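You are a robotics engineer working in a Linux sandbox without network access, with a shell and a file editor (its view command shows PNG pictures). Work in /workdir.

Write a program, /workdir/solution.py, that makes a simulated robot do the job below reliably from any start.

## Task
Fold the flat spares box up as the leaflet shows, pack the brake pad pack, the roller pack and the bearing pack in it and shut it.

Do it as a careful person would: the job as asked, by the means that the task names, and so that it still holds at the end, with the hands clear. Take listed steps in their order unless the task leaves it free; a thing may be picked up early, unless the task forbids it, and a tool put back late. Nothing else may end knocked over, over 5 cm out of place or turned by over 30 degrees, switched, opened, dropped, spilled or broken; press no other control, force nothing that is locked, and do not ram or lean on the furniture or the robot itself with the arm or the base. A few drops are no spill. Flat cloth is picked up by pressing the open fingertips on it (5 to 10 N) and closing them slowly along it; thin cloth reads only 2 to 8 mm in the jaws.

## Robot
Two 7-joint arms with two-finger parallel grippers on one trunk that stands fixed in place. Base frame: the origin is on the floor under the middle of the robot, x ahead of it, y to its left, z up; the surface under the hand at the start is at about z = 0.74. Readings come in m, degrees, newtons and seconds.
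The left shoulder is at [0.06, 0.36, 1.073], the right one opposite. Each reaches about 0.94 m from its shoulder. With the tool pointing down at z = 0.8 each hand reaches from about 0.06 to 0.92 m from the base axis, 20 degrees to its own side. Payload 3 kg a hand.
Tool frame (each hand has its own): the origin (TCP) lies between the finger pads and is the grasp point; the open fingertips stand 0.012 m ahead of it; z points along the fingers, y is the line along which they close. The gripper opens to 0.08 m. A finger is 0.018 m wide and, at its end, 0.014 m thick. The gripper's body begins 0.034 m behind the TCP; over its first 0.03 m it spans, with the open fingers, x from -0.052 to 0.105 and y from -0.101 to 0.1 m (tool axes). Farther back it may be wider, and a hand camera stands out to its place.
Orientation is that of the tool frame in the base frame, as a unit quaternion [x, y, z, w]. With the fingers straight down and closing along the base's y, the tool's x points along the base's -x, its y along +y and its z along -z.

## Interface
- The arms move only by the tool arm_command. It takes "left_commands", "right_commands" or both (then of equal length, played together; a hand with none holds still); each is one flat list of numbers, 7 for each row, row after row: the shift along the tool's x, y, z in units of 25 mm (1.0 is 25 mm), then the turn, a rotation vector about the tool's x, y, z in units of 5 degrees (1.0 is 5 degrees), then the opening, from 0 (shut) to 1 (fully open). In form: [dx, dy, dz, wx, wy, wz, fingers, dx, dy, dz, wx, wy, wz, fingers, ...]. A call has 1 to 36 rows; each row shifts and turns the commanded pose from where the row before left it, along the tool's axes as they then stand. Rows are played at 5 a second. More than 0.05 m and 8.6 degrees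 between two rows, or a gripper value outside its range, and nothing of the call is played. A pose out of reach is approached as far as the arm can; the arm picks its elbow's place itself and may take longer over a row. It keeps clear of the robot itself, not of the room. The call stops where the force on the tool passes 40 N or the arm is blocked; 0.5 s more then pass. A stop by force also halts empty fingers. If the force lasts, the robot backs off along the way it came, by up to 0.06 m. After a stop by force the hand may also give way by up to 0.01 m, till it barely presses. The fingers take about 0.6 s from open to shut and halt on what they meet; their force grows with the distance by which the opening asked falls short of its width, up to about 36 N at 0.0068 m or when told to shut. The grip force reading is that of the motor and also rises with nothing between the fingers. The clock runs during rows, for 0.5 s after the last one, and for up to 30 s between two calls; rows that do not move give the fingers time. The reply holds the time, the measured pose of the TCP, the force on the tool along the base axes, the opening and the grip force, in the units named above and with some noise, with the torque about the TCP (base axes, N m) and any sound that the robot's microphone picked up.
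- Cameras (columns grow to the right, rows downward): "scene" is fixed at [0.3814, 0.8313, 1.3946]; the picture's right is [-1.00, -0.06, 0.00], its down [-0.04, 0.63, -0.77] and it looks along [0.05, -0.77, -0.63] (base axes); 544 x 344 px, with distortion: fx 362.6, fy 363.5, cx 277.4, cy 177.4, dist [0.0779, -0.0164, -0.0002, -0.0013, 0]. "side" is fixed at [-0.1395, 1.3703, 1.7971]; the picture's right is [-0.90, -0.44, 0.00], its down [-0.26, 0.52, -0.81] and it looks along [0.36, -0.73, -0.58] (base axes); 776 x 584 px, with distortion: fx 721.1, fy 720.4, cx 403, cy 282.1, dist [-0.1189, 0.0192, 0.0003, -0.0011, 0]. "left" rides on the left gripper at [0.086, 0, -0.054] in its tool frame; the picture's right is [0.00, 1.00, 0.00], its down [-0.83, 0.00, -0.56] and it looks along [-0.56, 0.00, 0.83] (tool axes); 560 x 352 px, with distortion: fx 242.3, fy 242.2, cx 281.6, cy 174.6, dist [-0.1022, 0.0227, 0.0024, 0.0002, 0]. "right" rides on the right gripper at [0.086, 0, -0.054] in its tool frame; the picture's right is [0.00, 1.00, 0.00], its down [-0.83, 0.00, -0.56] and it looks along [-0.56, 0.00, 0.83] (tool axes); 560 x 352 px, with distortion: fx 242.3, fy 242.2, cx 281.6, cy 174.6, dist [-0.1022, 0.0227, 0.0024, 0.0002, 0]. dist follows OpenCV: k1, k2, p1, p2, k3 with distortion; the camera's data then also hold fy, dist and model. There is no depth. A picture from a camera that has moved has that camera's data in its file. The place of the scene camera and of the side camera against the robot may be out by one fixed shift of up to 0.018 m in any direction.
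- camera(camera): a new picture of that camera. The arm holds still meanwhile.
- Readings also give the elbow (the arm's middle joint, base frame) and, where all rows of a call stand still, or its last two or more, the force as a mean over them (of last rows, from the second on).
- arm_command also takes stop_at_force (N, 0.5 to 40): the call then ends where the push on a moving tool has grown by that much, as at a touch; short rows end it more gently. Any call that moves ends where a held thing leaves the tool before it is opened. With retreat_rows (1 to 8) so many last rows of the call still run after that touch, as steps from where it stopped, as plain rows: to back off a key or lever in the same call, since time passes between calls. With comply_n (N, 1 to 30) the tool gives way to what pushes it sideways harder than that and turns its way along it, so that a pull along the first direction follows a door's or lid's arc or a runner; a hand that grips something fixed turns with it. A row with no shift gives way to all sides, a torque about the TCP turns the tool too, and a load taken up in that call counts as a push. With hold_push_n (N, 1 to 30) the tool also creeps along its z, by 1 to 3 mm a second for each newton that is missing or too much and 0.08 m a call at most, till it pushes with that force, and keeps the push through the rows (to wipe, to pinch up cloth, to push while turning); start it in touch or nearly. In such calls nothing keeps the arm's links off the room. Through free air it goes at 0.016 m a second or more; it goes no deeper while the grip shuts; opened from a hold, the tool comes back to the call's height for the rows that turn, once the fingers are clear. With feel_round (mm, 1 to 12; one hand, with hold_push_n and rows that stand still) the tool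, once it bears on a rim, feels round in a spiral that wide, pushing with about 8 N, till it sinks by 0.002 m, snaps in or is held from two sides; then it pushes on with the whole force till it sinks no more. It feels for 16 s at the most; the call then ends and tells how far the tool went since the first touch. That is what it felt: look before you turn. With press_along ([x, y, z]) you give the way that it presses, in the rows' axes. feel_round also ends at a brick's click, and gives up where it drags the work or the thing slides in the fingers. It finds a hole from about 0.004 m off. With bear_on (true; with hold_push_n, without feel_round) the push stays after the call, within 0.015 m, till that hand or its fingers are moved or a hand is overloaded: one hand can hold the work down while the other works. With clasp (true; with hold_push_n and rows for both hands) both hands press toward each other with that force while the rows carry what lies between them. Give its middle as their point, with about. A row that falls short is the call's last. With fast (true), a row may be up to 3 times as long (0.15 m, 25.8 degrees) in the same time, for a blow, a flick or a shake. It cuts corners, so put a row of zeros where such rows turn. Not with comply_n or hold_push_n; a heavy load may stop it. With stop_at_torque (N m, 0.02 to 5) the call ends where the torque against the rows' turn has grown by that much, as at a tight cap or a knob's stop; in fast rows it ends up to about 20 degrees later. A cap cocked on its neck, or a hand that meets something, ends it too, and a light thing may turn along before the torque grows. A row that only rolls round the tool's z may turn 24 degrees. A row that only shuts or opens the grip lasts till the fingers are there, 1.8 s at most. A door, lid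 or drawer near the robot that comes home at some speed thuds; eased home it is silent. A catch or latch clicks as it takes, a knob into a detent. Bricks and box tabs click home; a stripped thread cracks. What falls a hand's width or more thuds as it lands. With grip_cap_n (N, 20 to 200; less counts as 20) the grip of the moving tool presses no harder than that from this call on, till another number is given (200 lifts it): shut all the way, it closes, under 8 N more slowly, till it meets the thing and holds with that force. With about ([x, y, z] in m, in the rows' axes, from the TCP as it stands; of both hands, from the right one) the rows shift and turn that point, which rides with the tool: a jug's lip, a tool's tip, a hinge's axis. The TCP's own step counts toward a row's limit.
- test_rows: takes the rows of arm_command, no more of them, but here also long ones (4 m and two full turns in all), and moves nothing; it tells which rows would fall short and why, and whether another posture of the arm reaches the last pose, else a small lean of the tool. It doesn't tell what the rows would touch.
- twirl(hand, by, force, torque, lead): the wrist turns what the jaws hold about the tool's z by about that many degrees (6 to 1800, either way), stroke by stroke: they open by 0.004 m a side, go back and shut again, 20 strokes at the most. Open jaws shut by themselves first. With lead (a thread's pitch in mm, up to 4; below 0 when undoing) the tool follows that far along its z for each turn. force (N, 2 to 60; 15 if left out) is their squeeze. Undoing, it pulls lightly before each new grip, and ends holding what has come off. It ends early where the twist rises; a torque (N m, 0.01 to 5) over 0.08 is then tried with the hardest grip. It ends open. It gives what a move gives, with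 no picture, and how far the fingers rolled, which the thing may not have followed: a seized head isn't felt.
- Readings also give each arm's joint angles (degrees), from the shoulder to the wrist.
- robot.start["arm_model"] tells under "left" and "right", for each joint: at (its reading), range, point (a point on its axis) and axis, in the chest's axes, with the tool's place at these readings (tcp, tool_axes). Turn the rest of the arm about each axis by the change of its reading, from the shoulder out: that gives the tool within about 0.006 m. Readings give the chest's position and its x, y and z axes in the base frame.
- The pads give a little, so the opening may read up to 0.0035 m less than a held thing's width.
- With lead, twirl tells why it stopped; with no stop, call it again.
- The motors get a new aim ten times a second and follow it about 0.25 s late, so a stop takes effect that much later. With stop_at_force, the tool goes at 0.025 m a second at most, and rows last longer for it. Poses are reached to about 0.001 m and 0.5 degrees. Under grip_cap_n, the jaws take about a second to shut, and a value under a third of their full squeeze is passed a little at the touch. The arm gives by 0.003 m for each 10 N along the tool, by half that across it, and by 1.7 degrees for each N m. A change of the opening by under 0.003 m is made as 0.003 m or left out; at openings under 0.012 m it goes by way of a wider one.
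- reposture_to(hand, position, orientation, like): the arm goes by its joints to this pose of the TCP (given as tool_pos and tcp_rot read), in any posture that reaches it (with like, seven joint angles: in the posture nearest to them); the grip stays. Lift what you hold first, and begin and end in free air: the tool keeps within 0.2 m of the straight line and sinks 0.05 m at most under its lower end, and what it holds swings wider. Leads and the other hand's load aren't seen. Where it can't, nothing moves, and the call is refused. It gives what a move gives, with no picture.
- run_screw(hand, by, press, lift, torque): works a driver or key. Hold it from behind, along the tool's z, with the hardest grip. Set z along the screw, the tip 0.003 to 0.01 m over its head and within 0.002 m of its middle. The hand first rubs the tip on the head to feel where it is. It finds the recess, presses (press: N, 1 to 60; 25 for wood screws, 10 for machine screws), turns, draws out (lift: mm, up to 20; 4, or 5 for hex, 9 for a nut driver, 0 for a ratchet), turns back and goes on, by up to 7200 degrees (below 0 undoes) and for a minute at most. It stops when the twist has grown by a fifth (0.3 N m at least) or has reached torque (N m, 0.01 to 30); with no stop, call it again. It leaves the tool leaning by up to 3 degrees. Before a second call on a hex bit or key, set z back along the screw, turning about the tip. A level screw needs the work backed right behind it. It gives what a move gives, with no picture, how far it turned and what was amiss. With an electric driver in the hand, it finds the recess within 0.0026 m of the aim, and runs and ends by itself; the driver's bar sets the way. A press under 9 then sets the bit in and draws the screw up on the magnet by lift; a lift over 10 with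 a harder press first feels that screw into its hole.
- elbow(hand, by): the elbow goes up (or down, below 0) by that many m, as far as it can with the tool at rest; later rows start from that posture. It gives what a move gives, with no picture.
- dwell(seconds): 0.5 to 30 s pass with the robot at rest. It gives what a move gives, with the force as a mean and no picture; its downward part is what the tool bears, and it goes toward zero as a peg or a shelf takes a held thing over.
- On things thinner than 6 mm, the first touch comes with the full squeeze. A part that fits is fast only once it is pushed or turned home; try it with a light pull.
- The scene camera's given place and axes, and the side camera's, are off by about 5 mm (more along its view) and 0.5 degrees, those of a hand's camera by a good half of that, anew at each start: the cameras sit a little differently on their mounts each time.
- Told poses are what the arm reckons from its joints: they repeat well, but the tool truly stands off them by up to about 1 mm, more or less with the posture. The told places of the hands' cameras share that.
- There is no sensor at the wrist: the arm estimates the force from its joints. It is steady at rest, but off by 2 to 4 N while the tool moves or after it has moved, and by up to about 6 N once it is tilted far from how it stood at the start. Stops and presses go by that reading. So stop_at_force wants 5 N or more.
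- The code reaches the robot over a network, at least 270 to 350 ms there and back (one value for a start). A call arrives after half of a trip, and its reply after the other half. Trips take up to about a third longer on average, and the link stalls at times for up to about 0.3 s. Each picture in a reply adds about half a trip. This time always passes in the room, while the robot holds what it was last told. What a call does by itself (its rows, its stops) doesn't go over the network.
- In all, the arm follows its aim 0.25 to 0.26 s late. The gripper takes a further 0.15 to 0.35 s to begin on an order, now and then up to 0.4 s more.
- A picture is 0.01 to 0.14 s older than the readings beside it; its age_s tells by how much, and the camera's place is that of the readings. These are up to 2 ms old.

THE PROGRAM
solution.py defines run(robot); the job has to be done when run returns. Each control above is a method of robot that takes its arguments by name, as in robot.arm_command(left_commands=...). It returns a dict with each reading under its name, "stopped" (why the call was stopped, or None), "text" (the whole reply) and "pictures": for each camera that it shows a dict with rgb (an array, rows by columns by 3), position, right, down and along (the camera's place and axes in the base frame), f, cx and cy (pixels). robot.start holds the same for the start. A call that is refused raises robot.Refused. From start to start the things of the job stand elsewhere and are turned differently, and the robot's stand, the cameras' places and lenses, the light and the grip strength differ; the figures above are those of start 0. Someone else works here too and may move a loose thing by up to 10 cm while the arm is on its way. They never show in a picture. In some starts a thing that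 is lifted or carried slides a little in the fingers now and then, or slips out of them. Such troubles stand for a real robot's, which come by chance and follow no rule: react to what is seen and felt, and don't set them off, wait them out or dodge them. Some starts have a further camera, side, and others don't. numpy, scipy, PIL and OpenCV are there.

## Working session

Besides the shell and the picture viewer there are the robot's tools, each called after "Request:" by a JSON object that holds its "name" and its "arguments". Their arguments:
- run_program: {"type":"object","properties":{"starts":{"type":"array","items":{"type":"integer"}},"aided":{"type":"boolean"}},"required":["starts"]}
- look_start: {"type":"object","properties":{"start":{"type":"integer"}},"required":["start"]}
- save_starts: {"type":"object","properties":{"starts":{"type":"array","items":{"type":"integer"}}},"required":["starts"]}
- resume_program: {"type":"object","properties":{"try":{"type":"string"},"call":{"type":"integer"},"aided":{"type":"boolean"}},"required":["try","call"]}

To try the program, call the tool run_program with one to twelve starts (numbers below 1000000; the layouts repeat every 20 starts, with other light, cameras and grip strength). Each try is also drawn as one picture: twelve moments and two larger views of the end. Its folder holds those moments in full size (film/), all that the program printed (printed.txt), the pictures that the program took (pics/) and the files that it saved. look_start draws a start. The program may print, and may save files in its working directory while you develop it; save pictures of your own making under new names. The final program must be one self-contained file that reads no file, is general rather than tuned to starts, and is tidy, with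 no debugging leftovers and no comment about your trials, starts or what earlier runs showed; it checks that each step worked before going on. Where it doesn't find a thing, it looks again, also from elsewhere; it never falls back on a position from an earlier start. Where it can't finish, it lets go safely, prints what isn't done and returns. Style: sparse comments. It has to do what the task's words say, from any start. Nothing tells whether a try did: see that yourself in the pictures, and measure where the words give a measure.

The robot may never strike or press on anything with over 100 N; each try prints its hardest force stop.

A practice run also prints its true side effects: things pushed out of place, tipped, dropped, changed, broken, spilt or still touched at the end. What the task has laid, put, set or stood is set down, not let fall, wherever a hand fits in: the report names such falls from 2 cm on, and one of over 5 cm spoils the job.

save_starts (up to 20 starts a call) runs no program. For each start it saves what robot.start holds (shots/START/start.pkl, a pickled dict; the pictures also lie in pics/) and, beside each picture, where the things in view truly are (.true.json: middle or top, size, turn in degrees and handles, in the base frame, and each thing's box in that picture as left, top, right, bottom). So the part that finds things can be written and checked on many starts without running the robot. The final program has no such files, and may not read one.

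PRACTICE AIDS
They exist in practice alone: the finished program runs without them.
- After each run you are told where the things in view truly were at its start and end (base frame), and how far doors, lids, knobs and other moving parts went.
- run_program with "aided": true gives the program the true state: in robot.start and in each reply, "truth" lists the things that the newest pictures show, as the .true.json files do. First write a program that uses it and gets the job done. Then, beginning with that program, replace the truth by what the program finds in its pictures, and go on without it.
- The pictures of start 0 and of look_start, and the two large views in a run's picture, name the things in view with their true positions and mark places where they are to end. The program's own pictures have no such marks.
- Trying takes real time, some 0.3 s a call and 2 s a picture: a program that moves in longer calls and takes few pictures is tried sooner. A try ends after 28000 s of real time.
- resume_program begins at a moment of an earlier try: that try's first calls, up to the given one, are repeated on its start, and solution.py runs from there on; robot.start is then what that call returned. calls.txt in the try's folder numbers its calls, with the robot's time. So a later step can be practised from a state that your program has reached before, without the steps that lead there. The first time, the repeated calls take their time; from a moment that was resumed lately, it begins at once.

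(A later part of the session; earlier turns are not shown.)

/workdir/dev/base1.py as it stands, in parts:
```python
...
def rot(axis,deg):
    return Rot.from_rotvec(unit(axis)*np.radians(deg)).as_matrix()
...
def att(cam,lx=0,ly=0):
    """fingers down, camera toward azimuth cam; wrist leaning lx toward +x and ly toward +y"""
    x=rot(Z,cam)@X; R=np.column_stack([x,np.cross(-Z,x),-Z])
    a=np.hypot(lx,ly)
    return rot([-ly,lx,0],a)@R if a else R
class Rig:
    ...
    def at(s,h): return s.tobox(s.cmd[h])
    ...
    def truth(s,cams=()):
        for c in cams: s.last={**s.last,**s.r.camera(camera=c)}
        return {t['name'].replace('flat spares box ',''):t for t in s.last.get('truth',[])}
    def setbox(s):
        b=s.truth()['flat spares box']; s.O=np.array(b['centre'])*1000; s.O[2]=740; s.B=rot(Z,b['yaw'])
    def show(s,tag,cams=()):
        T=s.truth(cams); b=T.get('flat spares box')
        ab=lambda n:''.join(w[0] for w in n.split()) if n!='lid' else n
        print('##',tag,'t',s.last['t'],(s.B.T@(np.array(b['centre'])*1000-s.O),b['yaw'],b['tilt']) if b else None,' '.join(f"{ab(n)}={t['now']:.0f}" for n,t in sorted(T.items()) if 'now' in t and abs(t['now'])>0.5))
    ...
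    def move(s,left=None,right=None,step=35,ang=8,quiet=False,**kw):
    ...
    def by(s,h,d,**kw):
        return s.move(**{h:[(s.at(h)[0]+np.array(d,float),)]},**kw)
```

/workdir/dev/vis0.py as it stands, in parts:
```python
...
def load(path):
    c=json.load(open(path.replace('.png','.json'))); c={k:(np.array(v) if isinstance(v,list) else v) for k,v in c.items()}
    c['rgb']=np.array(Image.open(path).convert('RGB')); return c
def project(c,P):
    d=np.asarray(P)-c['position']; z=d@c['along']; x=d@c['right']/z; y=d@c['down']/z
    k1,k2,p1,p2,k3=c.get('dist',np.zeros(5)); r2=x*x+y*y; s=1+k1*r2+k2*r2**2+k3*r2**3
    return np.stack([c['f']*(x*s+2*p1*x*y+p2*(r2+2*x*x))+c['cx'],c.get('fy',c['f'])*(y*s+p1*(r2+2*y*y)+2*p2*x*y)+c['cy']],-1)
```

```bash
cd /workdir; ls runs/008_start2/film runs/008_start2/pics; cat runs/008_start2/calls.txt | tail -9; python3 -c "
from PIL import Image
import glob
fs=[sorted(glob.glob('runs/008_start2/film/*'))[-1],sorted(glob.glob('runs/008_start2/pics/*left.png'))[-1]]
M=Image.new('RGB',(1600,520))
for k,n in enumerate(fs):
    im=Image.open(n); print(im.size); M.paste(im.resize((800,510),Image.LANCZOS),(800*k,0))
M.save('/tmp/a.png')
"
```

```text
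runs/008_start2/film:
00_0s.png
01_0s.png
02_7s.png
03_7s.png
04_13s.png
05_13s.png
06_19s.png
07_19s.png
08_24s.png
09_24s.png
10_25s.png
11_25s.png

runs/008_start2/pics:
000_left.json
000_left.png
000_right.json
000_right.png
000_scene.json
000_scene.png
000_side.json
000_side.png
016_scene.json
016_scene.png
017_left.json
017_left.png
6 13.8 s arm_command
7 15.5 s arm_command
8 17.1 s arm_command
9 18.7 s arm_command
10 20.3 s arm_command
11 21.9 s arm_command
12 23.6 s arm_command
13 23.9 s camera
14 24.4 s camera
(640, 400)
(560, 352)
```

View /tmp/a.png

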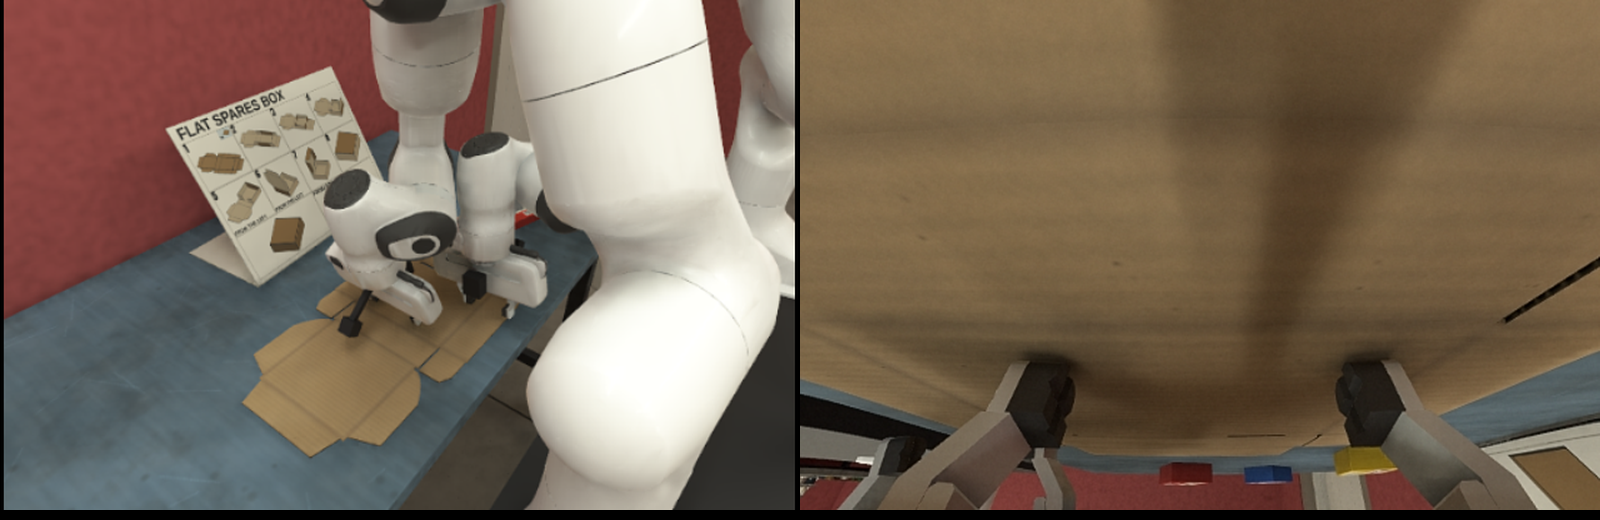

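```bash
cd /workdir; cat dev/base1.py > solution.py; cat >> solution.py <<'EOF'
def run(robot):
    g=Rig(robot); g.setbox()
    y=-40; R0=att(-90,-1.2,0); gap=72
    xc=-149+gap/2
    g.move(left=[([20,260,200],att(90,0,0),1)],right=[([-100,-150,200],R0,gap/80),([xc,y,60],),([xc,y,8],)],quiet=True)
    for h in('left','right'):
        g.last=robot.elbow(hand=h,by=-0.15); print(g.last[h+'_elbow'],g.last[h+'_joint angles'])
    g.by('right',[0,0,-10],step=2,stop_at_force=5)
    g.by('right',[0,0,0.7]); g.by('right',[6,0,0],step=2)
    g.move(right=[(None,)]*6,hold_push_n=20)
    g.move(right=[(None,None,(gap-3.2)/80)]*4)
    g.show('edge'); print(g.last['right_grip_force'])
    p0=g.at('right')[0]
    piv=p0+np.array([34+12,0,0])
    def pose(phi,gp):
        Q=rot(Y,phi)
        return (piv+Q@np.array([-gp/2-12,0,0])+[0,0,-3],Q@R0,gp/80)
    for phi,gp in [(5,68.5),(10,68.5),(15,68.5),(20,65),(25,65),(30,62)]:
        g.move(right=[pose(phi,gp),(None,),(None,)],step=3,ang=3); g.show(phi); print(g.last['right_grip_force'])
    if g.truth(['scene'])['left side']['now']<15: return
    g.move(right=[(None,None,1),(g.at('right')[0]+[-15,0,25],),([-130,y,80],R0)],step=5); g.show('released')
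    g.last=robot.dwell(seconds=5); g.show('later')
    y=-55
    g.move(left=[([20,60,100],),([20,60,12],)],right=[([-170,y,60],att(-90,0,-10),0),([-170,y,4],),])
    g.by('left',[0,0,-14],step=2,stop_at_force=6,quiet=True)
    g.move(left=[(None,)]*6,hold_push_n=15,bear_on=True)
    for x,z in [(-150,8),(-135,15),(-125,25),(-107,35),(-92,35),(-80,30),(-70,20)]:
        g.move(right=[([x,y,z],),(None,),(None,)],step=5); g.show('push')
        g.move(right=[([-165,y,z+5 if z>10 else z],),(None,)],step=8,quiet=True); g.show('  released')
        g.last=robot.dwell(seconds=3); g.show('  later')
EOF
```

```text
(no output)
```

Request:
{"name": "run_program", "arguments": {"starts": [2], "aided": true}}

```text
start 2: the program ran to its end; ended at 29 s after 15 calls; force stops 0; side effects: spares box is still touched; picture: runs/009_start2/film.png
truly, at the start (base frame, m): flat spares box middle [0.449, 0.109, 0.741], turned -1.0 degrees; brake pad pack middle [0.438, -0.238, 0.75], turned -107.0 degrees; flat spares box inside top [0.449, 0.111, 0.743], turned -1.0 degrees; roller pack middle [0.619, -0.097, 0.75], turned -84.0 degrees; bearing pack middle [0.553, -0.288, 0.749], turned -136.0 degrees; leaflet middle [0.822, 0.07, 0.873], turned -86.0 degrees; flat spares box right side middle [0.568, 0.108, 0.741], turned to 0.0 degrees (shut 90.0, open 0.0); flat spares box right back ear middle [0.569, 0.221, 0.741], turned to 0.0 degrees (shut 90.0, open 0.0); flat spares box right front ear middle [0.566, -0.004, 0.741], turned to -0.0 degrees (shut 90.0, open 0.0); flat spares box right lid wing middle [0.559, 0.333, 0.741], turned to 0.0 degrees (shut 90.0, open 0.0); flat spares box inner wall middle [0.448, -0.063, 0.741], turned to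 -0.0 degrees (shut 90.0, open 0.0); flat spares box back wall middle [0.451, 0.223, 0.741], turned to -0.0 degrees (shut 90.0, open 0.0); flat spares box wall top middle [0.448, -0.034, 0.741], turned to -0.0 degrees (shut 90.0, open 0.0); flat spares box front wall middle [0.448, -0.004, 0.741], turned to -0.0 degrees (shut 90.0, open 0.0); flat spares box lid middle [0.452, 0.331, 0.741], turned to 0.0 degrees (shut 90.0, open 0.0); flat spares box left front ear middle [0.33, -0.002, 0.741], turned to -0.0 degrees (shut 90.0, open 0.0)
truly, at the end (base frame, m): flat spares box middle [0.45, 0.11, 0.741], turned 0.0 degrees; brake pad pack middle [0.438, -0.238, 0.75], turned -107.0 degrees; flat spares box inside top [0.45, 0.112, 0.743], turned 0.0 degrees; roller pack middle [0.619, -0.097, 0.75], turned -84.0 degrees; bearing pack middle [0.553, -0.288, 0.749], turned -136.0 degrees; flat spares box left side middle [0.332, 0.111, 0.743], turned to 4.0 degrees (shut 90.0, open 0.0); flat spares box left front ear middle [0.331, -0.001, 0.743], turned to 0.0 degrees (shut 90.0, open 0.0); flat spares box front wall middle [0.449, -0.003, 0.741], turned to 0.0 degrees (shut 90.0, open 0.0); flat spares box wall top middle [0.449, -0.033, 0.742], turned to -0.0 degrees (shut 90.0, open 0.0); flat spares box left back ear middle [0.333, 0.224, 0.743], turned to 0.0 degrees (shut 90.0, open 0.0); flat spares box inner wall middle [0.449, -0.062, 0.742], turned to -0.0 degrees (shut 90.0, open 0.0); flat spares box back wall middle [0.451, 0.223, 0.742], turned to 0.1 degrees (shut 90.0, open 0.0); flat spares box lid middle [0.452, 0.331, 0.742], turned to -0.1 degrees (shut 90.0, open 0.0); flat spares box right side middle [0.568, 0.109, 0.741], turned to 0.0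 degrees (shut 90.0, open 0.0); flat spares box lid flap middle [0.453, 0.435, 0.742], turned to 0.0 degrees (shut 90.0, open 0.0); flat spares box right front ear middle [0.567, -0.003, 0.742], turned to -0.0 degrees (shut 90.0, open 0.0)
truly, parts that move: flat spares box right side turns from 90 (shut) to 0 (open) degrees: 0 at the start, 0 to 0 on the way, 0 at the end; flat spares box right back ear turns from 90 (shut) to 0 (open) degrees: 0 at the start, 0 to 0 on the way, 0 at the end; flat spares box right front ear turns from 90 (shut) to 0 (open) degrees: -0 at the start, -0 to -0 on the way, -0 at the end; flat spares box right lid wing turns from 90 (shut) to 0 (open) degrees: 0 at the start, 0 to 0 on the way, -0 at the end; flat spares box inner wall turns from 90 (shut) to 0 (open) degrees: -0 at the start, -0 to -0 on the way, -0 at the end; flat spares box back wall turns from 90 (shut) to 0 (open) degrees: -0 at the start, -0 to 0.1 on the way, 0.1 at the end; flat spares box wall top turns from 90 (shut) to 0 (open) degrees: -0 at the start, -0 to -0 on the way, -0 at the end; flat spares box front wall turns from 90 (shut) to 0 (open) degrees: -0 at the start, -0 to -0 on the way, 0 at the end
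[0.0861, 0.6339, 1.2501] [78.3, -59.2, -78.1, 146.5, -63.0, 70.8, -47.5]
[0.3771, -0.3591, 1.153] [-13.7, 69.6, 67.2, 126.0, -86.8, 60.5, 18.8]
r t 12.2 at [-113.6  -40.2    2.4] err [-0.6 -0.2  4.4] [-0.1 -0.1 -0.1] F [ 0.5  1.3 -0.7] gap 72.0 q [-13  70  66 126 -87  60  19]
r t 13.2 at [-113.4  -40.5    3.4] err [ 0.3 -0.3  0.3] [0.2 0.2 0. ] F [ 1.1  0.7 -1.7] gap 72.0 q [-13  70  66 126 -87  60  19]
r t 14.6 at [-107.1  -40.5    3.6] err [ 0.6 -0.3  0.5] [0.2 0.2 0. ] F [0.8 0.8 0. ] gap 72.0 q [-13  70  66 125 -87  60  18]
r t 16.6 at [-107.   -40.2    1.6] err [ 0.6  0.  -1.5] [ 0.2 -0.5 -0.2] F [-0.8 -4.4 18. ] gap 72.0 q [-13  69  66 125 -87  60  19]
r t 18.2 at [-106.9  -40.1    1.6] err [ 0.2  0.1 -0. ] [0.1 0.1 0. ] F [-1.1 -4.1 18.3] gap 71.5 q [-13  69  66 125 -87  60  19]
## edge t 18.2 (array([1., 0., 1.]), 0.0, 0) 
7.7
r t 19.9 at [-106.7  -40.1    4.4] err [0.4 0.  1.8] [ 0.1 -1.4  0. ] F [-2.9 -7.6 21.6] gap 71.2 q [-14  71  67 124 -83  60  14]
## 5 t 19.9 (array([1., 1., 1.]), 0.0, 0) ls=6
6.9
r t 21.5 at [-105.9  -39.6    8. ] err [0.6 0.5 1.4] [-0.1 -1.5  0. ] F [-2.4 -7.4 20.6] gap 70.7 q [-15  72  68 122 -78  61  10]
## 10 t 21.5 (array([1., 1., 1.]), 0.0, 0) ls=13
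6.2
r t 23.1 at [-105.   -39.7   11.5] err [0.7 0.5 0.9] [-0.  -1.4  0.1] F [-1.5 -6.6 21.2] gap 70.2 q [-16  74  68 121 -73  62   5]
## 15 t 23.1 (array([1., 1., 1.]), 0.0, 0) ls=20
3.6
r t 24.7 at [-101.5  -39.4   14.7] err [1.4 0.8 0.9] [ 0.3 -1.   0.1] F [ 1.6 -5.2 22. ] gap 63.7 q [-17  78  70 118 -69  64   1]
## 20 t 24.7 (array([1., 1., 1.]), 0.0, 0) ls=4
0.1
r t 26.3 at [-99.6 -39.3  18.6] err [1.8 0.8 1.2] [ 0.1 -1.  -0.2] F [ 1.6 -4.7 22.4] gap 63.4 q [-18  79  70 116 -64  67  -3]
## 25 t 26.3 (array([1., 1., 1.]), 0.0, 0) ls=4
0.0
r t 27.9 at [-97.7 -39.4  21.8] err [0.6 0.7 1.7] [ 0.4 -0.8  0.1] F [-1.  -3.7 25.2] gap 62.9 q [-18  81  71 113 -59  69  -6]
## 30 t 27.9 (array([1., 1., 1.]), 0.0, 0) ls=4
0.0
```

```bash
cd /workdir; head -c 2500 $(ls -d runs/* | tail -1)/printed.txt
```

```text
[0.0861, 0.6339, 1.2501] [78.3, -59.2, -78.1, 146.5, -63.0, 70.8, -47.5]
[0.3771, -0.3591, 1.153] [-13.7, 69.6, 67.2, 126.0, -86.8, 60.5, 18.8]
r t 12.2 at [-113.6  -40.2    2.4] err [-0.6 -0.2  4.4] [-0.1 -0.1 -0.1] F [ 0.5  1.3 -0.7] gap 72.0 q [-13  70  66 126 -87  60  19]
r t 13.2 at [-113.4  -40.5    3.4] err [ 0.3 -0.3  0.3] [0.2 0.2 0. ] F [ 1.1  0.7 -1.7] gap 72.0 q [-13  70  66 126 -87  60  19]
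r t 14.6 at [-107.1  -40.5    3.6] err [ 0.6 -0.3  0.5] [0.2 0.2 0. ] F [0.8 0.8 0. ] gap 72.0 q [-13  70  66 125 -87  60  18]
r t 16.6 at [-107.   -40.2    1.6] err [ 0.6  0.  -1.5] [ 0.2 -0.5 -0.2] F [-0.8 -4.4 18. ] gap 72.0 q [-13  69  66 125 -87  60  19]
r t 18.2 at [-106.9  -40.1    1.6] err [ 0.2  0.1 -0. ] [0.1 0.1 0. ] F [-1.1 -4.1 18.3] gap 71.5 q [-13  69  66 125 -87  60  19]
## edge t 18.2 (array([1., 0., 1.]), 0.0, 0) 
7.7
r t 19.9 at [-106.7  -40.1    4.4] err [0.4 0.  1.8] [ 0.1 -1.4  0. ] F [-2.9 -7.6 21.6] gap 71.2 q [-14  71  67 124 -83  60  14]
## 5 t 19.9 (array([1., 1., 1.]), 0.0, 0) ls=6
6.9
r t 21.5 at [-105.9  -39.6    8. ] err [0.6 0.5 1.4] [-0.1 -1.5  0. ] F [-2.4 -7.4 20.6] gap 70.7 q [-15  72  68 122 -78  61  10]
## 10 t 21.5 (array([1., 1., 1.]), 0.0, 0) ls=13
6.2
r t 23.1 at [-105.   -39.7   11.5] err [0.7 0.5 0.9] [-0.  -1.4  0.1] F [-1.5 -6.6 21.2] gap 70.2 q [-16  74  68 121 -73  62   5]
## 15 t 23.1 (array([1., 1., 1.]), 0.0, 0) ls=20
3.6
r t 24.7 at [-101.5  -39.4   14.7] err [1.4 0.8 0.9] [ 0.3 -1.   0.1] F [ 1.6 -5.2 22. ] gap 63.7 q [-17  78  70 118 -69  64   1]
## 20 t 24.7 (array([1., 1., 1.]), 0.0, 0) ls=4
0.1
r t 26.3 at [-99.6 -39.3  18.6] err [1.8 0.8 1.2] [ 0.1 -1.  -0.2] F [ 1.6 -4.7 22.4] gap 63.4 q [-18  79  70 116 -64  67  -3]
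## 25 t 26.3 (array([1., 1., 1.]), 0.0, 0) ls=4
0.0
r t 27.9 at [-97.7 -39.4  21.8] err [0.6 0.7 1.7] [ 0.4 -0.8  0.1] F [-1.  -3.7 25.2] gap 62.9 q [-18  81  71 113 -59  69  -6]
## 30 t 27.9 (array([1., 1., 1.]), 0.0, 0) ls=4
0.0
```

```bash
cd /workdir; cat dev/base1.py > solution.py; cat >> solution.py <<'EOF'
def run(robot):
    g=Rig(robot); g.setbox()
    y=-40; R0=att(-90,-1.8,0); gap=72
    xc=-149+gap/2
    g.move(left=[([20,260,200],att(90,0,0),1)],right=[([-100,-150,200],R0,gap/80),([xc,y,60],),([xc,y,8],)],quiet=True)
    for h in('left','right'):
        g.last=robot.elbow(hand=h,by=-0.12)
    for rep in range(3):
        g.move(right=[([xc,y,60],R0,gap/80),([xc,y,8],)],quiet=True) if rep else 0
        g.by('right',[0,0,-10],step=2,stop_at_force=5,quiet=True)
        g.by('right',[0,0,0.7],quiet=True); g.by('right',[6,0,0],step=2,quiet=True)
        g.move(right=[(None,)]*6,hold_push_n=20,quiet=True)
        g.move(right=[(None,None,(gap-5)/80)]*3)
        g.show('edge'); print(g.last['right_grip_force'])
        p0=g.at('right')[0]
        piv=p0+np.array([35+12,0,0])
        def pose(phi,gp):
            Q=rot(Y,phi)
            return (piv+Q@np.array([-gp/2-13.5,0,0])+[0,0,-2],Q@R0,gp/80)
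        g.move(right=[pose(phi,gp) for phi,gp in [(5,67),(10,67),(15,66),(20,64),(25,63),(30,60)]],step=10,ang=6); g.show('up'); print(g.last['right_grip_force'])
        g.last=robot.dwell(seconds=2); g.show('later')
        g.move(right=[(None,None,1),(g.at('right')[0]+[-15,0,25],),([-130,y,80],R0)],step=10,quiet=True); g.show('released')
        g.last=robot.dwell(seconds=3); g.show('later'); g.setbox()
        if g.truth()['left side']['now']>15: break
    else: return
    y=-55
    g.move(left=[([20,60,100],),([20,60,12],)],right=[([-170,y,60],att(-90,0,-10),0),([-170,y,4],),])
    g.by('left',[0,0,-14],step=2,stop_at_force=6,quiet=True)
    g.move(left=[(None,)]*6,hold_push_n=15,bear_on=True)
    for x,z in [(-150,8),(-135,15),(-125,25),(-107,35),(-92,35),(-80,30),(-70,20)]:
        g.move(right=[([x,y,z],),(None,),(None,)],step=5); g.show('push')
        g.move(right=[([-165,y,z+5 if z>10 else z],),(None,)],step=8,quiet=True); g.show('  released')
        g.last=robot.dwell(seconds=3); g.show('  later')
EOF
```

```text
(no output)
```

Request:
{"name": "run_program", "arguments": {"starts": [2], "aided": true}}

```text
start 2: the program ran to its end; ended at 76 s after 32 calls; force stops 0; side effects: none; picture: runs/010_start2/film.png
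truly, at the start (base frame, m): flat spares box middle [0.449, 0.109, 0.741], turned -1.0 degrees; brake pad pack middle [0.438, -0.238, 0.75], turned -107.0 degrees; flat spares box inside top [0.449, 0.111, 0.743], turned -1.0 degrees; roller pack middle [0.619, -0.097, 0.75], turned -84.0 degrees; bearing pack middle [0.553, -0.288, 0.749], turned -136.0 degrees; leaflet middle [0.822, 0.07, 0.873], turned -86.0 degrees; flat spares box right side middle [0.568, 0.108, 0.741], turned to 0.0 degrees (shut 90.0, open 0.0); flat spares box right back ear middle [0.569, 0.221, 0.741], turned to 0.0 degrees (shut 90.0, open 0.0); flat spares box right front ear middle [0.566, -0.004, 0.741], turned to -0.0 degrees (shut 90.0, open 0.0); flat spares box right lid wing middle [0.559, 0.333, 0.741], turned to 0.0 degrees (shut 90.0, open 0.0); flat spares box inner wall middle [0.448, -0.063, 0.741], turned to -0.0 degrees (shut 90.0, open 0.0); flat spares box back wall middle [0.451, 0.223, 0.741], turned to -0.0 degrees (shut 90.0, open 0.0); flat spares box wall top middle [0.448, -0.034, 0.741], turned to -0.0 degrees (shut 90.0, open 0.0); flat spares box front wall middle [0.448, -0.004, 0.741], turned to -0.0 degrees (shut 90.0, open 0.0); flat spares box lid middle [0.452, 0.331, 0.741], turned to 0.0 degrees (shut 90.0, open 0.0); flat spares box left front ear middle [0.33, -0.002, 0.741], turned to -0.0 degrees (shut 90.0, open 0.0)
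truly, at the end (base frame, m): flat spares box middle [0.476, 0.114, 0.741], turned 2.0 degrees; brake pad pack middle [0.438, -0.238, 0.75], turned -107.0 degrees; flat spares box inside top [0.476, 0.115, 0.743], turned 2.0 degrees; roller pack middle [0.619, -0.097, 0.75], turned -84.0 degrees; bearing pack middle [0.553, -0.288, 0.749], turned -136.0 degrees; flat spares box left side middle [0.358, 0.11, 0.742], turned to 1.1 degrees (shut 90.0, open 0.0); flat spares box left front ear middle [0.362, -0.002, 0.742], turned to 0.0 degrees (shut 90.0, open 0.0); flat spares box left back ear middle [0.355, 0.223, 0.742], turned to 0.0 degrees (shut 90.0, open 0.0); flat spares box front wall middle [0.48, 0.0, 0.742], turned to 0.0 degrees (shut 90.0, open 0.0); flat spares box wall top middle [0.481, -0.03, 0.742], turned to 0.0 degrees (shut 90.0, open 0.0); flat spares box inner wall middle [0.481, -0.059, 0.742], turned to -0.0 degrees (shut 90.0, open 0.0); flat spares box lid middle [0.47, 0.335, 0.741], turned to 0.0 degrees (shut 90.0, open 0.0); flat spares box lid flap middle [0.467, 0.438, 0.742], turned to 0.0 degrees (shut 90.0, open 0.0); flat spares box back wall middle [0.473, 0.227, 0.741], turned to -0.0 degrees (shut 90.0, open 0.0); flat spares box right lid wing middle [0.577, 0.341, 0.742], turned to 0.0 degrees (shut 90.0, open 0.0); flat spares box left lid wing middle [0.362, 0.335, 0.742], turned to 0.1 degrees (shut 90.0, open 0.0)
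truly, parts that move: flat spares box right side turns from 90 (shut) to 0 (open) degrees: 0 at the start, 0 to 0.1 on the way, 0.1 at the end; flat spares box right back ear turns from 90 (shut) to 0 (open) degrees: 0 at the start, 0 to 0 on the way, 0 at the end; flat spares box right front ear turns from 90 (shut) to 0 (open) degrees: -0 at the start, -0 to 0.1 on the way, 0.1 at the end; flat spares box right lid wing turns from 90 (shut) to 0 (open) degrees: 0 at the start, 0 to 0 on the way, 0 at the end; flat spares box inner wall turns from 90 (shut) to 0 (open) degrees: -0 at the start, -0 to -0 on the way, -0 at the end; flat spares box back wall turns from 90 (shut) to 0 (open) degrees: -0 at the start, -0 to 0.2 on the way, -0 at the end; flat spares box wall top turns from 90 (shut) to 0 (open) degrees: -0 at the start, -0 to -0 on the way, 0 at the end; flat spares box front wall turns from 90 (shut) to 0 (open) degrees: -0 at the start, -0 to 0.1 on the way, 0 at the end
r t 18.6 at [-107.1  -39.3    1.7] err [-0.4  0.1  0. ] [ 0.1 -0.1  0. ] F [-5.4 -1.9 21.6] gap 70.5 q [124  63 -62 125  81  51 -80]
## edge t 18.6 (array([1., 0., 1.]), 0.0, 0) 
9.4
r t 20.6 at [-97.8 -38.8  20.4] err [-0.4  0.6 -1. ] [ 0.3 -1.2  0. ] F [-7.6 -1.1 25.8] gap 59.8 q [103  58 -58 112  70  79 -83]
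## up t 20.6 (array([5. , 1.1, 1. ]), 0.0, 0) ls=1
0.0
## later t 23.4 (array([5. , 1.1, 1. ]), 0.0, 0) ls=1
## released t 27.6 (array([9. , 1.2, 1. ]), 0.0, 0) ls=1
## later t 31.4 (array([9. , 1.2, 1. ]), 0.0, 0) ls=1
r t 40.8 at [-107.4  -40.3    1.8] err [-0.3  0.2  0. ] [ 0.1 -0.1  0. ] F [-4.7 -1.1 21.5] gap 70.2 q [122  62 -60 125  79  49 -81]
## edge t 40.8 (array([1., 1., 1.]), 0.0, 0) 
9.6
r t 42.8 at [-97.6 -39.5  21.2] err [ 0.2  1.  -0.3] [ 0.1 -0.8  0.2] F [-5.7 -4.1 20.4] gap 60.3 q [100  57 -57 111  68  78 -83]
## up t 42.8 (array([5., 1., 1.]), 0.0, 0) ls=1
0.0
## later t 45.7 (array([5., 1., 1.]), 0.0, 0) ls=1
## released t 49.4 (array([8., 2., 2.]), 1.0, 0) ls=1
## later t 53.2 (array([8., 2., 2.]), 1.0, 0) ls=1
r t 62.4 at [-106.6  -39.8    1.9] err [-0.1  0.1 -0. ] [-0.  -0.   0.3] F [-6.6 -2.6 21.8] gap 71.0 q [119  60 -58 124  77  47 -82]
## edge t 62.4 (array([ 2., -0.,  1.]), 1.0, 0) 
12.6
r t 64.9 at [-96.4 -39.3  20.4] err [ 0.8  0.6 -1.2] [-0.1 -0.8  0.4] F [-4.1 -2.8 22.3] gap 57.2 q [ 98  57 -55 109  66  78 -83]
## up t 64.9 (array([5. , 0.9, 1. ]), 1.0, 0) ls=1
0.0
## later t 67.7 (array([5. , 0.9, 1. ]), 1.0, 0) ls=1
## released t 71.9 (array([10. ,  1.8,  1. ]), 2.0, 0) ls=1
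## later t 75.7 (array([10. ,  1.8,  1. ]), 2.0, 0) ls=1
```

```bash
cd /workdir; head -c -2400 $(ls -d runs/* | tail -1)/printed.txt
```

```text
(no output)
```

```bash
cd /workdir; cat > dev/model.py <<'EOF'
"""Offline kinematic + collision model (mm). Only for planning; built from my own measurements."""
import numpy as np, pickle, cv2, mujoco
from scipy.spatial.transform import Rotation as Rot
from scipy.spatial import ConvexHull
X,Y,Z=np.eye(3)
def unit(v):
    v=np.asarray(v,float); return v/np.linalg.norm(v)
def rot(axis,deg): return Rot.from_rotvec(unit(axis)*np.radians(deg)).as_matrix()
def T_(R=np.eye(3),p=(0,0,0)):
    T=np.eye(4); T[:3,:3]=R; T[:3,3]=p; return T
def dh(a,d,al,th):
    ca,sa,c,s=np.cos(al),np.sin(al),np.cos(th),np.sin(th)
    return np.array([[c,-s,0,a],[s*ca,c*ca,-sa,-d*sa],[s*sa,c*sa,ca,d*ca],[0,0,0,1]])
H=np.pi/2
DH=[(0,0,0),(0,0,-H),(0,316,H),(82.5,0,H),(-82.5,384,-H),(0,0,H),(88,0,H)]
LO=np.array([-164,-99,-164,6,-164,-33,-209.]); HI=np.array([164,99,164,174,164,179,119.])
def panda(h,q):
    s=-1 if h=='left' else 1
    return np.radians([s*q[0],q[1],s*q[2],-q[3],s*q[4],180-q[5],s*(q[6]+45)-45])
def frames(h,q):
    T=T_(p=[60,360 if h=='left' else -360,1073]); F=[]
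    for (a,d,al),th in zip(DH,panda(h,q)): T=T@dh(a,d,al,th); F.append(T)
    F.append(T@T_(rot(Z,-45 if h=='left' else -45),[0,0,207])@FIX[h])
    return F
FIX={'left':np.eye(4),'right':np.eye(4)}
if __name__=='__main__':
    s=pickle.load(open('/workdir/shots/0/start.pkl','rb'))
    for h in('left','right'):
        m=s['arm_model'][h]; F=frames(h,m['at'])
        for f,p,a in zip(F,m['point'],m['axis']): print(np.round(f[:3,3]-[0,0,1073],1),np.array(p)*1000,np.round(f[:3,2]@a,3))
        print(F[-1].round(3),m['tcp'],m['tool_axes'])
EOF
python3 dev/model.py; MUJOCO_GL=osmesa python3 -c "
import mujoco
m=mujoco.MjModel.from_xml_string('<mujoco/>'); r=mujoco.Renderer(m); print('ok')" 2>&1 | tail -1; ls -l --time-style=full-iso runs/010_start2 | head
```

```text
[ 60. 360.   0.] [ 60. 360.   0.] -1.0
[ 60. 360.   0.] [ 60. 360.   0.] 1.0
[ 28.5 373.2 314.1] [ 28.5 373.2 314.1] -1.0
[100.9 334.7 323. ] [100.9 334.7 323. ] -1.0
[426.4 163.3 185.4] [426.3 163.3 185.4] -1.0
[426.4 163.3 185.4] [426.3 163.3 185.4] -1.0
[504.4 122.5 185.4] [504.4 122.4  78.4] -1.0
[[-7.080000e-01  7.060000e-01  0.000000e+00  5.044530e+02]
 [ 7.060000e-01  7.080000e-01 -1.000000e-03  1.223020e+02]
 [-1.000000e-03 -0.000000e+00 -1.000000e+00  1.051444e+03]
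 [ 0.000000e+00  0.000000e+00  0.000000e+00  1.000000e+00]] [0.5044, 0.1223, -0.0216] [[-1.0, -0.0012, -0.0005], [-0.0012, 1.0, -0.0011], [0.0005, -0.0011, -1.0]]
[  60. -360.    0.] [  60. -360.    0.] 1.0
[  60. -360.    0.] [  60. -360.    0.] 1.0
[  59.6 -360.   316. ] [  59.6 -360.   316. ] 1.0
[ 141.6 -351.   316.1] [ 141.6 -351.   316.1] -1.0
[ 515.1 -310.1  201.5] [ 515.  -310.   201.5] 1.0
[ 515.1 -310.1  201.5] [ 515.  -310.   201.5] -1.0
[ 602.5 -300.3  201.3] [ 602.3 -300.6   94.3] 1.0
[[ 7.050000e-01  7.090000e-01 -2.000000e-03  6.020760e+02]
 [ 7.090000e-01 -7.050000e-01 -3.000000e-03 -3.009750e+02]
 [-4.000000e-03  1.000000e-03 -1.000000e+00  1.067286e+03]
 [ 0.000000e+00  0.000000e+00  0.000000e+00  1.000000e+00]] [0.602, -0.3009, -0.0057] [[-1.0, -0.0032, 0.0022], [-0.0032, 1.0, -0.003], [-0.0022, -0.003, -1.0]]
AttributeError: 'NoneType' object has no attribute 'glGetError'
total 1024
-rw-r--r-- 1 agent agent     645 1970-01-01 00:00:00.000000000 +0000 calls.txt
drwxr-xr-x 2 agent agent    4096 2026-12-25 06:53:15.923242768 +0000 film
-rw-r--r-- 1 agent agent 1021875 1970-01-01 00:00:00.000000000 +0000 film.png
drwxr-xr-x 2 agent agent    4096 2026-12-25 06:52:20.146050754 +0000 pics
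-rw-r--r-- 1 agent agent    1597 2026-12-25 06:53:10.701542114 +0000 printed.txt
-rw-r--r-- 1 agent agent    5980 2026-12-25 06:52:19.809299043 +0000 solution.py
```

```bash
cd /workdir; python3 - <<'EOF'
s=open('dev/model.py').read()
s=s[:s.index('def panda')]+'''def panda(h,q):
    s=-1 if h=='left' else 1
    return np.radians([s*q[0],q[1],s*q[2],-q[3],s*q[4],180-q[5],s*(q[6]+45)])
HAND={'left':T_(rot(Z,-135),[0,0,207]),'right':T_(rot(Z,135),[0,0,207])}
SH={'left':np.array([60,360,1073.]),'right':np.array([60,-360,1073.])}
def frames(h,q):
    T=T_(p=SH[h]); F=[]
    for (a,d,al),th in zip(DH,panda(h,q)): T=T@dh(a,d,al,th); F.append(T)
    F.append(T@HAND[h]); return F
def swivel(h,F):
    """0: elbow up, positive: outward"""
    w=unit(F[4][:3,3]-SH[h]); e=F[3][:3,3]-SH[h]; u=unit(Z-w*w[2]); o=np.cross(u,w)*(1 if h=='left' else -1)
    return np.degrees(np.arctan2(e@o,e@u))
def ik(h,p,R,q0,sw=None,it=60):
    q=np.array(q0,float); s=-1 if h=='left' else 1; sg=np.array([s,1,s,-1,s,-1,s])
    for k in range(it):
        F=frames(h,q); T=F[-1]
        e=np.r_[(p-T[:3,3])/300,Rot.from_matrix(R@T[:3,:3].T).as_rotvec()]
        J=np.array([np.r_[np.cross(f[:3,2],T[:3,3]-f[:3,3])/300,f[:3,2]]*g for f,g in zip(F[:7],sg)]).T
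        if sw is not None:
            s0=swivel(h,F); js=[(swivel(h,frames(h,q+0.01*np.eye(7)[i]))-s0)/0.01 if i<4 else 0 for i in range(7)]
            J=np.vstack([J,np.array(js)*0.3]); e=np.r_[e,0.3*np.radians((sw-s0+180)%360-180)]
        if np.abs(e).max()<2e-4: break
        dq=np.degrees(J.T@np.linalg.solve(J@J.T+1e-4*np.eye(len(e)),e)); dq*=min(1,15/np.abs(dq).max())
        q=np.clip(q+dq,LO,HI)
    return q,np.abs(e).max()<2e-3
def cyl(a,b,r,n=12):
    a,b=np.array(a,float),np.array(b,float); d=unit(b-a); u=unit(np.cross(d,[0.3,0.5,0.8])); v=np.cross(d,u)
    t=np.arange(n)*2*np.pi/n; c=(np.cos(t)[:,None]*u+np.sin(t)[:,None]*v)*r
    return np.vstack([a+c,b+c])
def boxp(x,y,z): return np.array([[a,b,c] for a in x for b in y for c in z],float)
def cat(*a): return np.vstack(a)
# (name, frame index, points)
def arm_shapes(h):
    hd=np.linalg.inv(HAND[h])
    S=[('sh',1,cyl([0,0,-100],[0,0,100],62)),('upper',2,cyl([0,0,-280],[0,0,-40],60)),
       ('elb',3,cyl([0,0,-100],[0,0,100],58)),('elb2',2,cat(cyl([0,0,-110],[0,0,-60],58),cyl([82,0,0],[82,100,0],55))),
       ('fore0',3,cat(cyl([0,0,0],[0,0,100],55),cyl([-82,80,0],[-82,125,0],57))),('fore',4,cat(cyl([0,0,-265],[0,0,-200],57),cyl([0,25,-150],[0,25,-140],45))),
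       ('plate',4,cat(cyl([0,30,-170],[0,30,-160],42),cyl([0,60,0],[0,112,0],46))),('w5',4,cyl([0,25,0],[0,125,0],52)),
       ('w6',5,cat(cyl([0,0,-35],[0,0,50],48),cyl([88,-30,0],[88,40,0],44))),('w6b',5,cyl([88,-52,0],[88,80,0],45)),
       ('l7',6,cyl([0,0,52],[0,0,92],44)),('l7b',6,cyl([0,0,90],[0,0,107],32)),
       ('grip',6,boxp([30,92],[-22,22],[62,92])@rot(Z,45).T),
       ('body',7,cat(boxp([-20,20],[-97,97],[-35]),boxp([-27,27],[-102,102],[-47]),boxp([-31,31],[-60,60],[-95]),boxp([-20,20],[-97,97],[-112]))),
       ('cable',7,boxp([-6,6],[-95,95],[-128,-110])),
       ('block',7,boxp([-52,-30],[-18,18],[-45,-90])),
       ('cam',7,boxp([-14,14],[-20,20],[-28,0])@np.array([[.827,0,.562],[0,1,0],[-.562,0,.827]])+[86,0,-54]),
       ('stalk',7,cyl([30,0,-97],[90,0,-72],6,6))]
    F=cat(boxp([-9,9],[0,13.5],[12]),boxp([-10.5,10.5],[0,26],[-22,-40]))
    return S+[('f1',8,F),('f2',9,F*[1,-1,1])]
# box: name, parent, hinge point, axis, outline (flat frame)
def mir(P): return [(-x,y) for x,y in P]
def sym(P): return P+mir(P)[::-1]
EAR=[(94.5,83.5),(143.3,83.5),(143.3,122),(132.5,142.5),(94.5,142.5)]
WING=[(87.5,146),(96,147.5),(106,153),(115,163),(133,196),(133,279),(87.5,296.5)]
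PAN=[('base',None,None,None,sym([(91.5,-86.5),(91.5,86.5)])),
 ('rs','base',(91.5,0),-Y,[(91.5,-83.5),(145,-83.5),(145,83.5),(91.5,83.5)]),
 ('ls','base',(-91.5,0),Y,mir([(91.5,-83.5),(145,-83.5),(145,83.5),(91.5,83.5)])),
 ('rbe','rs',(0,83.5),X,EAR),('lbe','ls',(0,83.5),X,mir(EAR)),
 ('rfe','rs',(0,-83.5),-X,[(x,-y) for x,y in EAR]),('lfe','ls',(0,-83.5),-X,[(-x,-y) for x,y in EAR]),
 ('fw','base',(0,-86.5),-X,sym([(92.5,-86.5),(92.5,-139.8)])),
 ('wt','fw',(0,-139.8),-X,sym([(88,-139.8),(88,-146.5)])),
 ('iw','wt',(0,-146.5),-X,sym([(88,-146.5),(86,-198.5)])),
 ('bw','base',(0,86.5),X,sym([(92.5,86.5),(92.5,139.5)])),
 ('lid','bw',(0,139.5),X,sym([(88,139.5),(88,303.5)])),
 ('rlw','lid',(87.5,0),-Y,WING),('llw','lid',(-87.5,0),Y,mir(WING)),
 ('lf','lid',(0,303.5),X,sym([(82.5,303.5),(71,348.5)]))]
TH=2.8
def panel_T(ang,TB=np.eye(4)):
    T={}
    for n,par,hp,ax,_ in PAN:
        if par is None: T[n]=TB; continue
        R=rot(ax,ang.get(n,0)); c=np.array([*hp,TH/2]); T[n]=T[par]@T_(R,c-R@c)
    return T
def panel_pts(o): return np.array([[x,y,z] for x,y in o for z in(0,TH)],float)
def leaflet_pts():
    return cat(boxp([-210,210],[-96],[0]),boxp([-210,210],[38,44],[265]),boxp([-100,100],[96],[0]))
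class World:
    def __init__(s):
        s.shapes=[(h[0]+'.'+n,h,i,P) for h in('left','right') for n,i,P in arm_shapes(h)]
        s.shapes+=[('B.'+p[0],'box',p[0],panel_pts(p[4])) for p in PAN]
        s.shapes+=[('E.leaflet','leaf',0,leaflet_pts()),('E.table','table',0,boxp([260,1100],[-450,900],[700,740]))]
        s.hull=[ConvexHull(x[3]) for x in s.shapes]
        xml='<mujoco><asset>'+''.join(f'<mesh name="m{i}" vertex="{" ".join("%.5f"%v for v in (x[3]/1000).ravel())}"/>' for i,x in enumerate(s.shapes))+'</asset><worldbody>'
        xml+=''.join(f'<body mocap="true"><geom type="mesh" mesh="m{i}"/></body>' for i in range(len(s.shapes)))+'</worldbody></mujoco>'
        s.m=mujoco.MjModel.from_xml_string(xml); s.d=mujoco.MjData(s.m); s.names=[x[0] for x in s.shapes]
    def set(s,q,gap,ang,TB,TL):
        F={}
        for h in q:
            f=frames(h,q[h]); F[h]=f+[f[7]@T_(p=[0,gap[h]/2,0]),f[7]@T_(p=[0,-gap[h]/2,0])]
        F['box']=panel_T(ang,TB); F['leaf']=[TL]; F['table']=[np.eye(4)]
        s.T=[F[x[1]][x[2]] for x in s.shapes]
        s.d.mocap_pos[:]=[T[:3,3]/1000 for T in s.T]; s.d.mocap_quat[:]=np.roll(Rot.from_matrix([T[:3,:3] for T in s.T]).as_quat(),1,axis=1)
        mujoco.mj_kinematics(s.m,s.d)
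    def dists(s,A,B,lim=60):
        out=[]; gp=s.d.geom_xpos; rb=s.m.geom_rbound
        for i,a in enumerate(s.names):
            if a[0] not in A: continue
            for j,b in enumerate(s.names):
                if b[0] not in B or np.linalg.norm(gp[i]-gp[j])-rb[i]-rb[j]>lim/1000: continue
                d=mujoco.mj_geomDistance(s.m,s.d,i,j,lim/1000,None)*1000
                if d<lim-1e-3: out.append((round(d,1),a,b))
        return sorted(out)
    def world(s,i): return s.shapes[i][3]@s.T[i][:3,:3].T+s.T[i][:3,3]
    def render(s,eye,at,f=900,size=(640,480),skip=()):
        W,Hh=size; al=unit(np.array(at,float)-eye); r=unit(np.cross(al,Z if abs(al[2])<0.99 else X)); dn=np.cross(al,r)
        img=np.full((Hh,W,3),225,np.uint8); zb=np.zeros((Hh,W)); U,V=np.meshgrid((np.arange(W)-W/2)/f,(np.arange(Hh)-Hh/2)/f); C=np.array([r,dn,al]); idb=np.full((Hh,W),-1)
        for i,n in enumerate(s.names):
            if n in skip or n[2:] in skip: continue
            P=(s.world(i)-eye)@C.T
            if P[:,2].min()<20: continue
            uv=P[:,:2]/P[:,2:]*f+[W/2,Hh/2]; col=np.array({'l':(150,200,255),'r':(255,170,170),'B':(215,165,100),'E':(170,190,170)}[n[0]])
            for t,eq in zip(s.hull[i].simplices,s.hull[i].equations):
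                nn=C@s.T[i][:3,:3]@eq[:3]; dd=nn@P[t[0]]
                if dd>=0: continue
                x0,y0=np.maximum(np.floor(uv[t].min(0)).astype(int),0); x1,y1=np.minimum(np.ceil(uv[t].max(0)).astype(int)+1,[W,Hh])
                if x1<=x0 or y1<=y0: continue
                m=np.zeros((y1-y0,x1-x0),np.uint8); cv2.fillConvexPoly(m,np.round((uv[t]-[x0,y0])*16).astype(np.int32),1,8,4)
                iz=np.minimum((nn[0]*U[y0:y1,x0:x1]+nn[1]*V[y0:y1,x0:x1]+nn[2])/dd,1/P[t,2].min()); k=(m>0)&(iz>zb[y0:y1,x0:x1])
                zb[y0:y1,x0:x1][k]=iz[k]; img[y0:y1,x0:x1][k]=col*(0.62+0.38*nn@unit([-0.4,-0.7,-0.6])); idb[y0:y1,x0:x1][k]=i
        e=(idb!=np.roll(idb,1,0))|(idb!=np.roll(idb,1,1)); img[e]=40
        return img
'''
open('dev/model.py','w').write(s)
EOF
python3 - <<'EOF'
import sys; sys.path.insert(0,'dev')
from model import *; from vis0 import *
w=World(); out=[]
for i,c in[(4,'scene'),(0,'side'),(9,'scene'),(5,'side')]:
    s=pickle.load(open(f'shots/{i}/start.pkl','rb')); T={t['name']:t for f in ['scene','side','left'] for t in json.load(open(f'shots/{i}/pics/000_{f}.true.json'))['things']}
    b=T['flat spares box']; l=T.get('leaflet',{'centre':[2,0,0],'yaw':0})
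    w.set({h:s[h+'_joint angles'] for h in SH},{h:80 for h in SH},{},T_(rot(Z,b['yaw']),[b['centre'][0]*1000,b['centre'][1]*1000,740]),T_(rot(Z,l['yaw']),[l['centre'][0]*1000,l['centre'][1]*1000,740]))
    p=s['pictures'][c]; k=900/p['rgb'].shape[1]; im=cv2.resize(p['rgb'],None,fx=k,fy=k)
    for j,n in enumerate(w.names[:-1]):
        uv=project(p,w.world(j)/1000)*k
        if np.abs(uv).max()<2000: cv2.polylines(im,[cv2.convexHull(uv.astype(np.int32))],True,(0,255,0),1)
    out.append(im[:570] if im.shape[0]>=570 else np.pad(im,((0,570-im.shape[0]),(0,0),(0,0))))
Image.fromarray(np.vstack([np.hstack(out[:2]),np.hstack(out[2:])])).save('/tmp/a.png')
EOF
```

```text
(no output)
```

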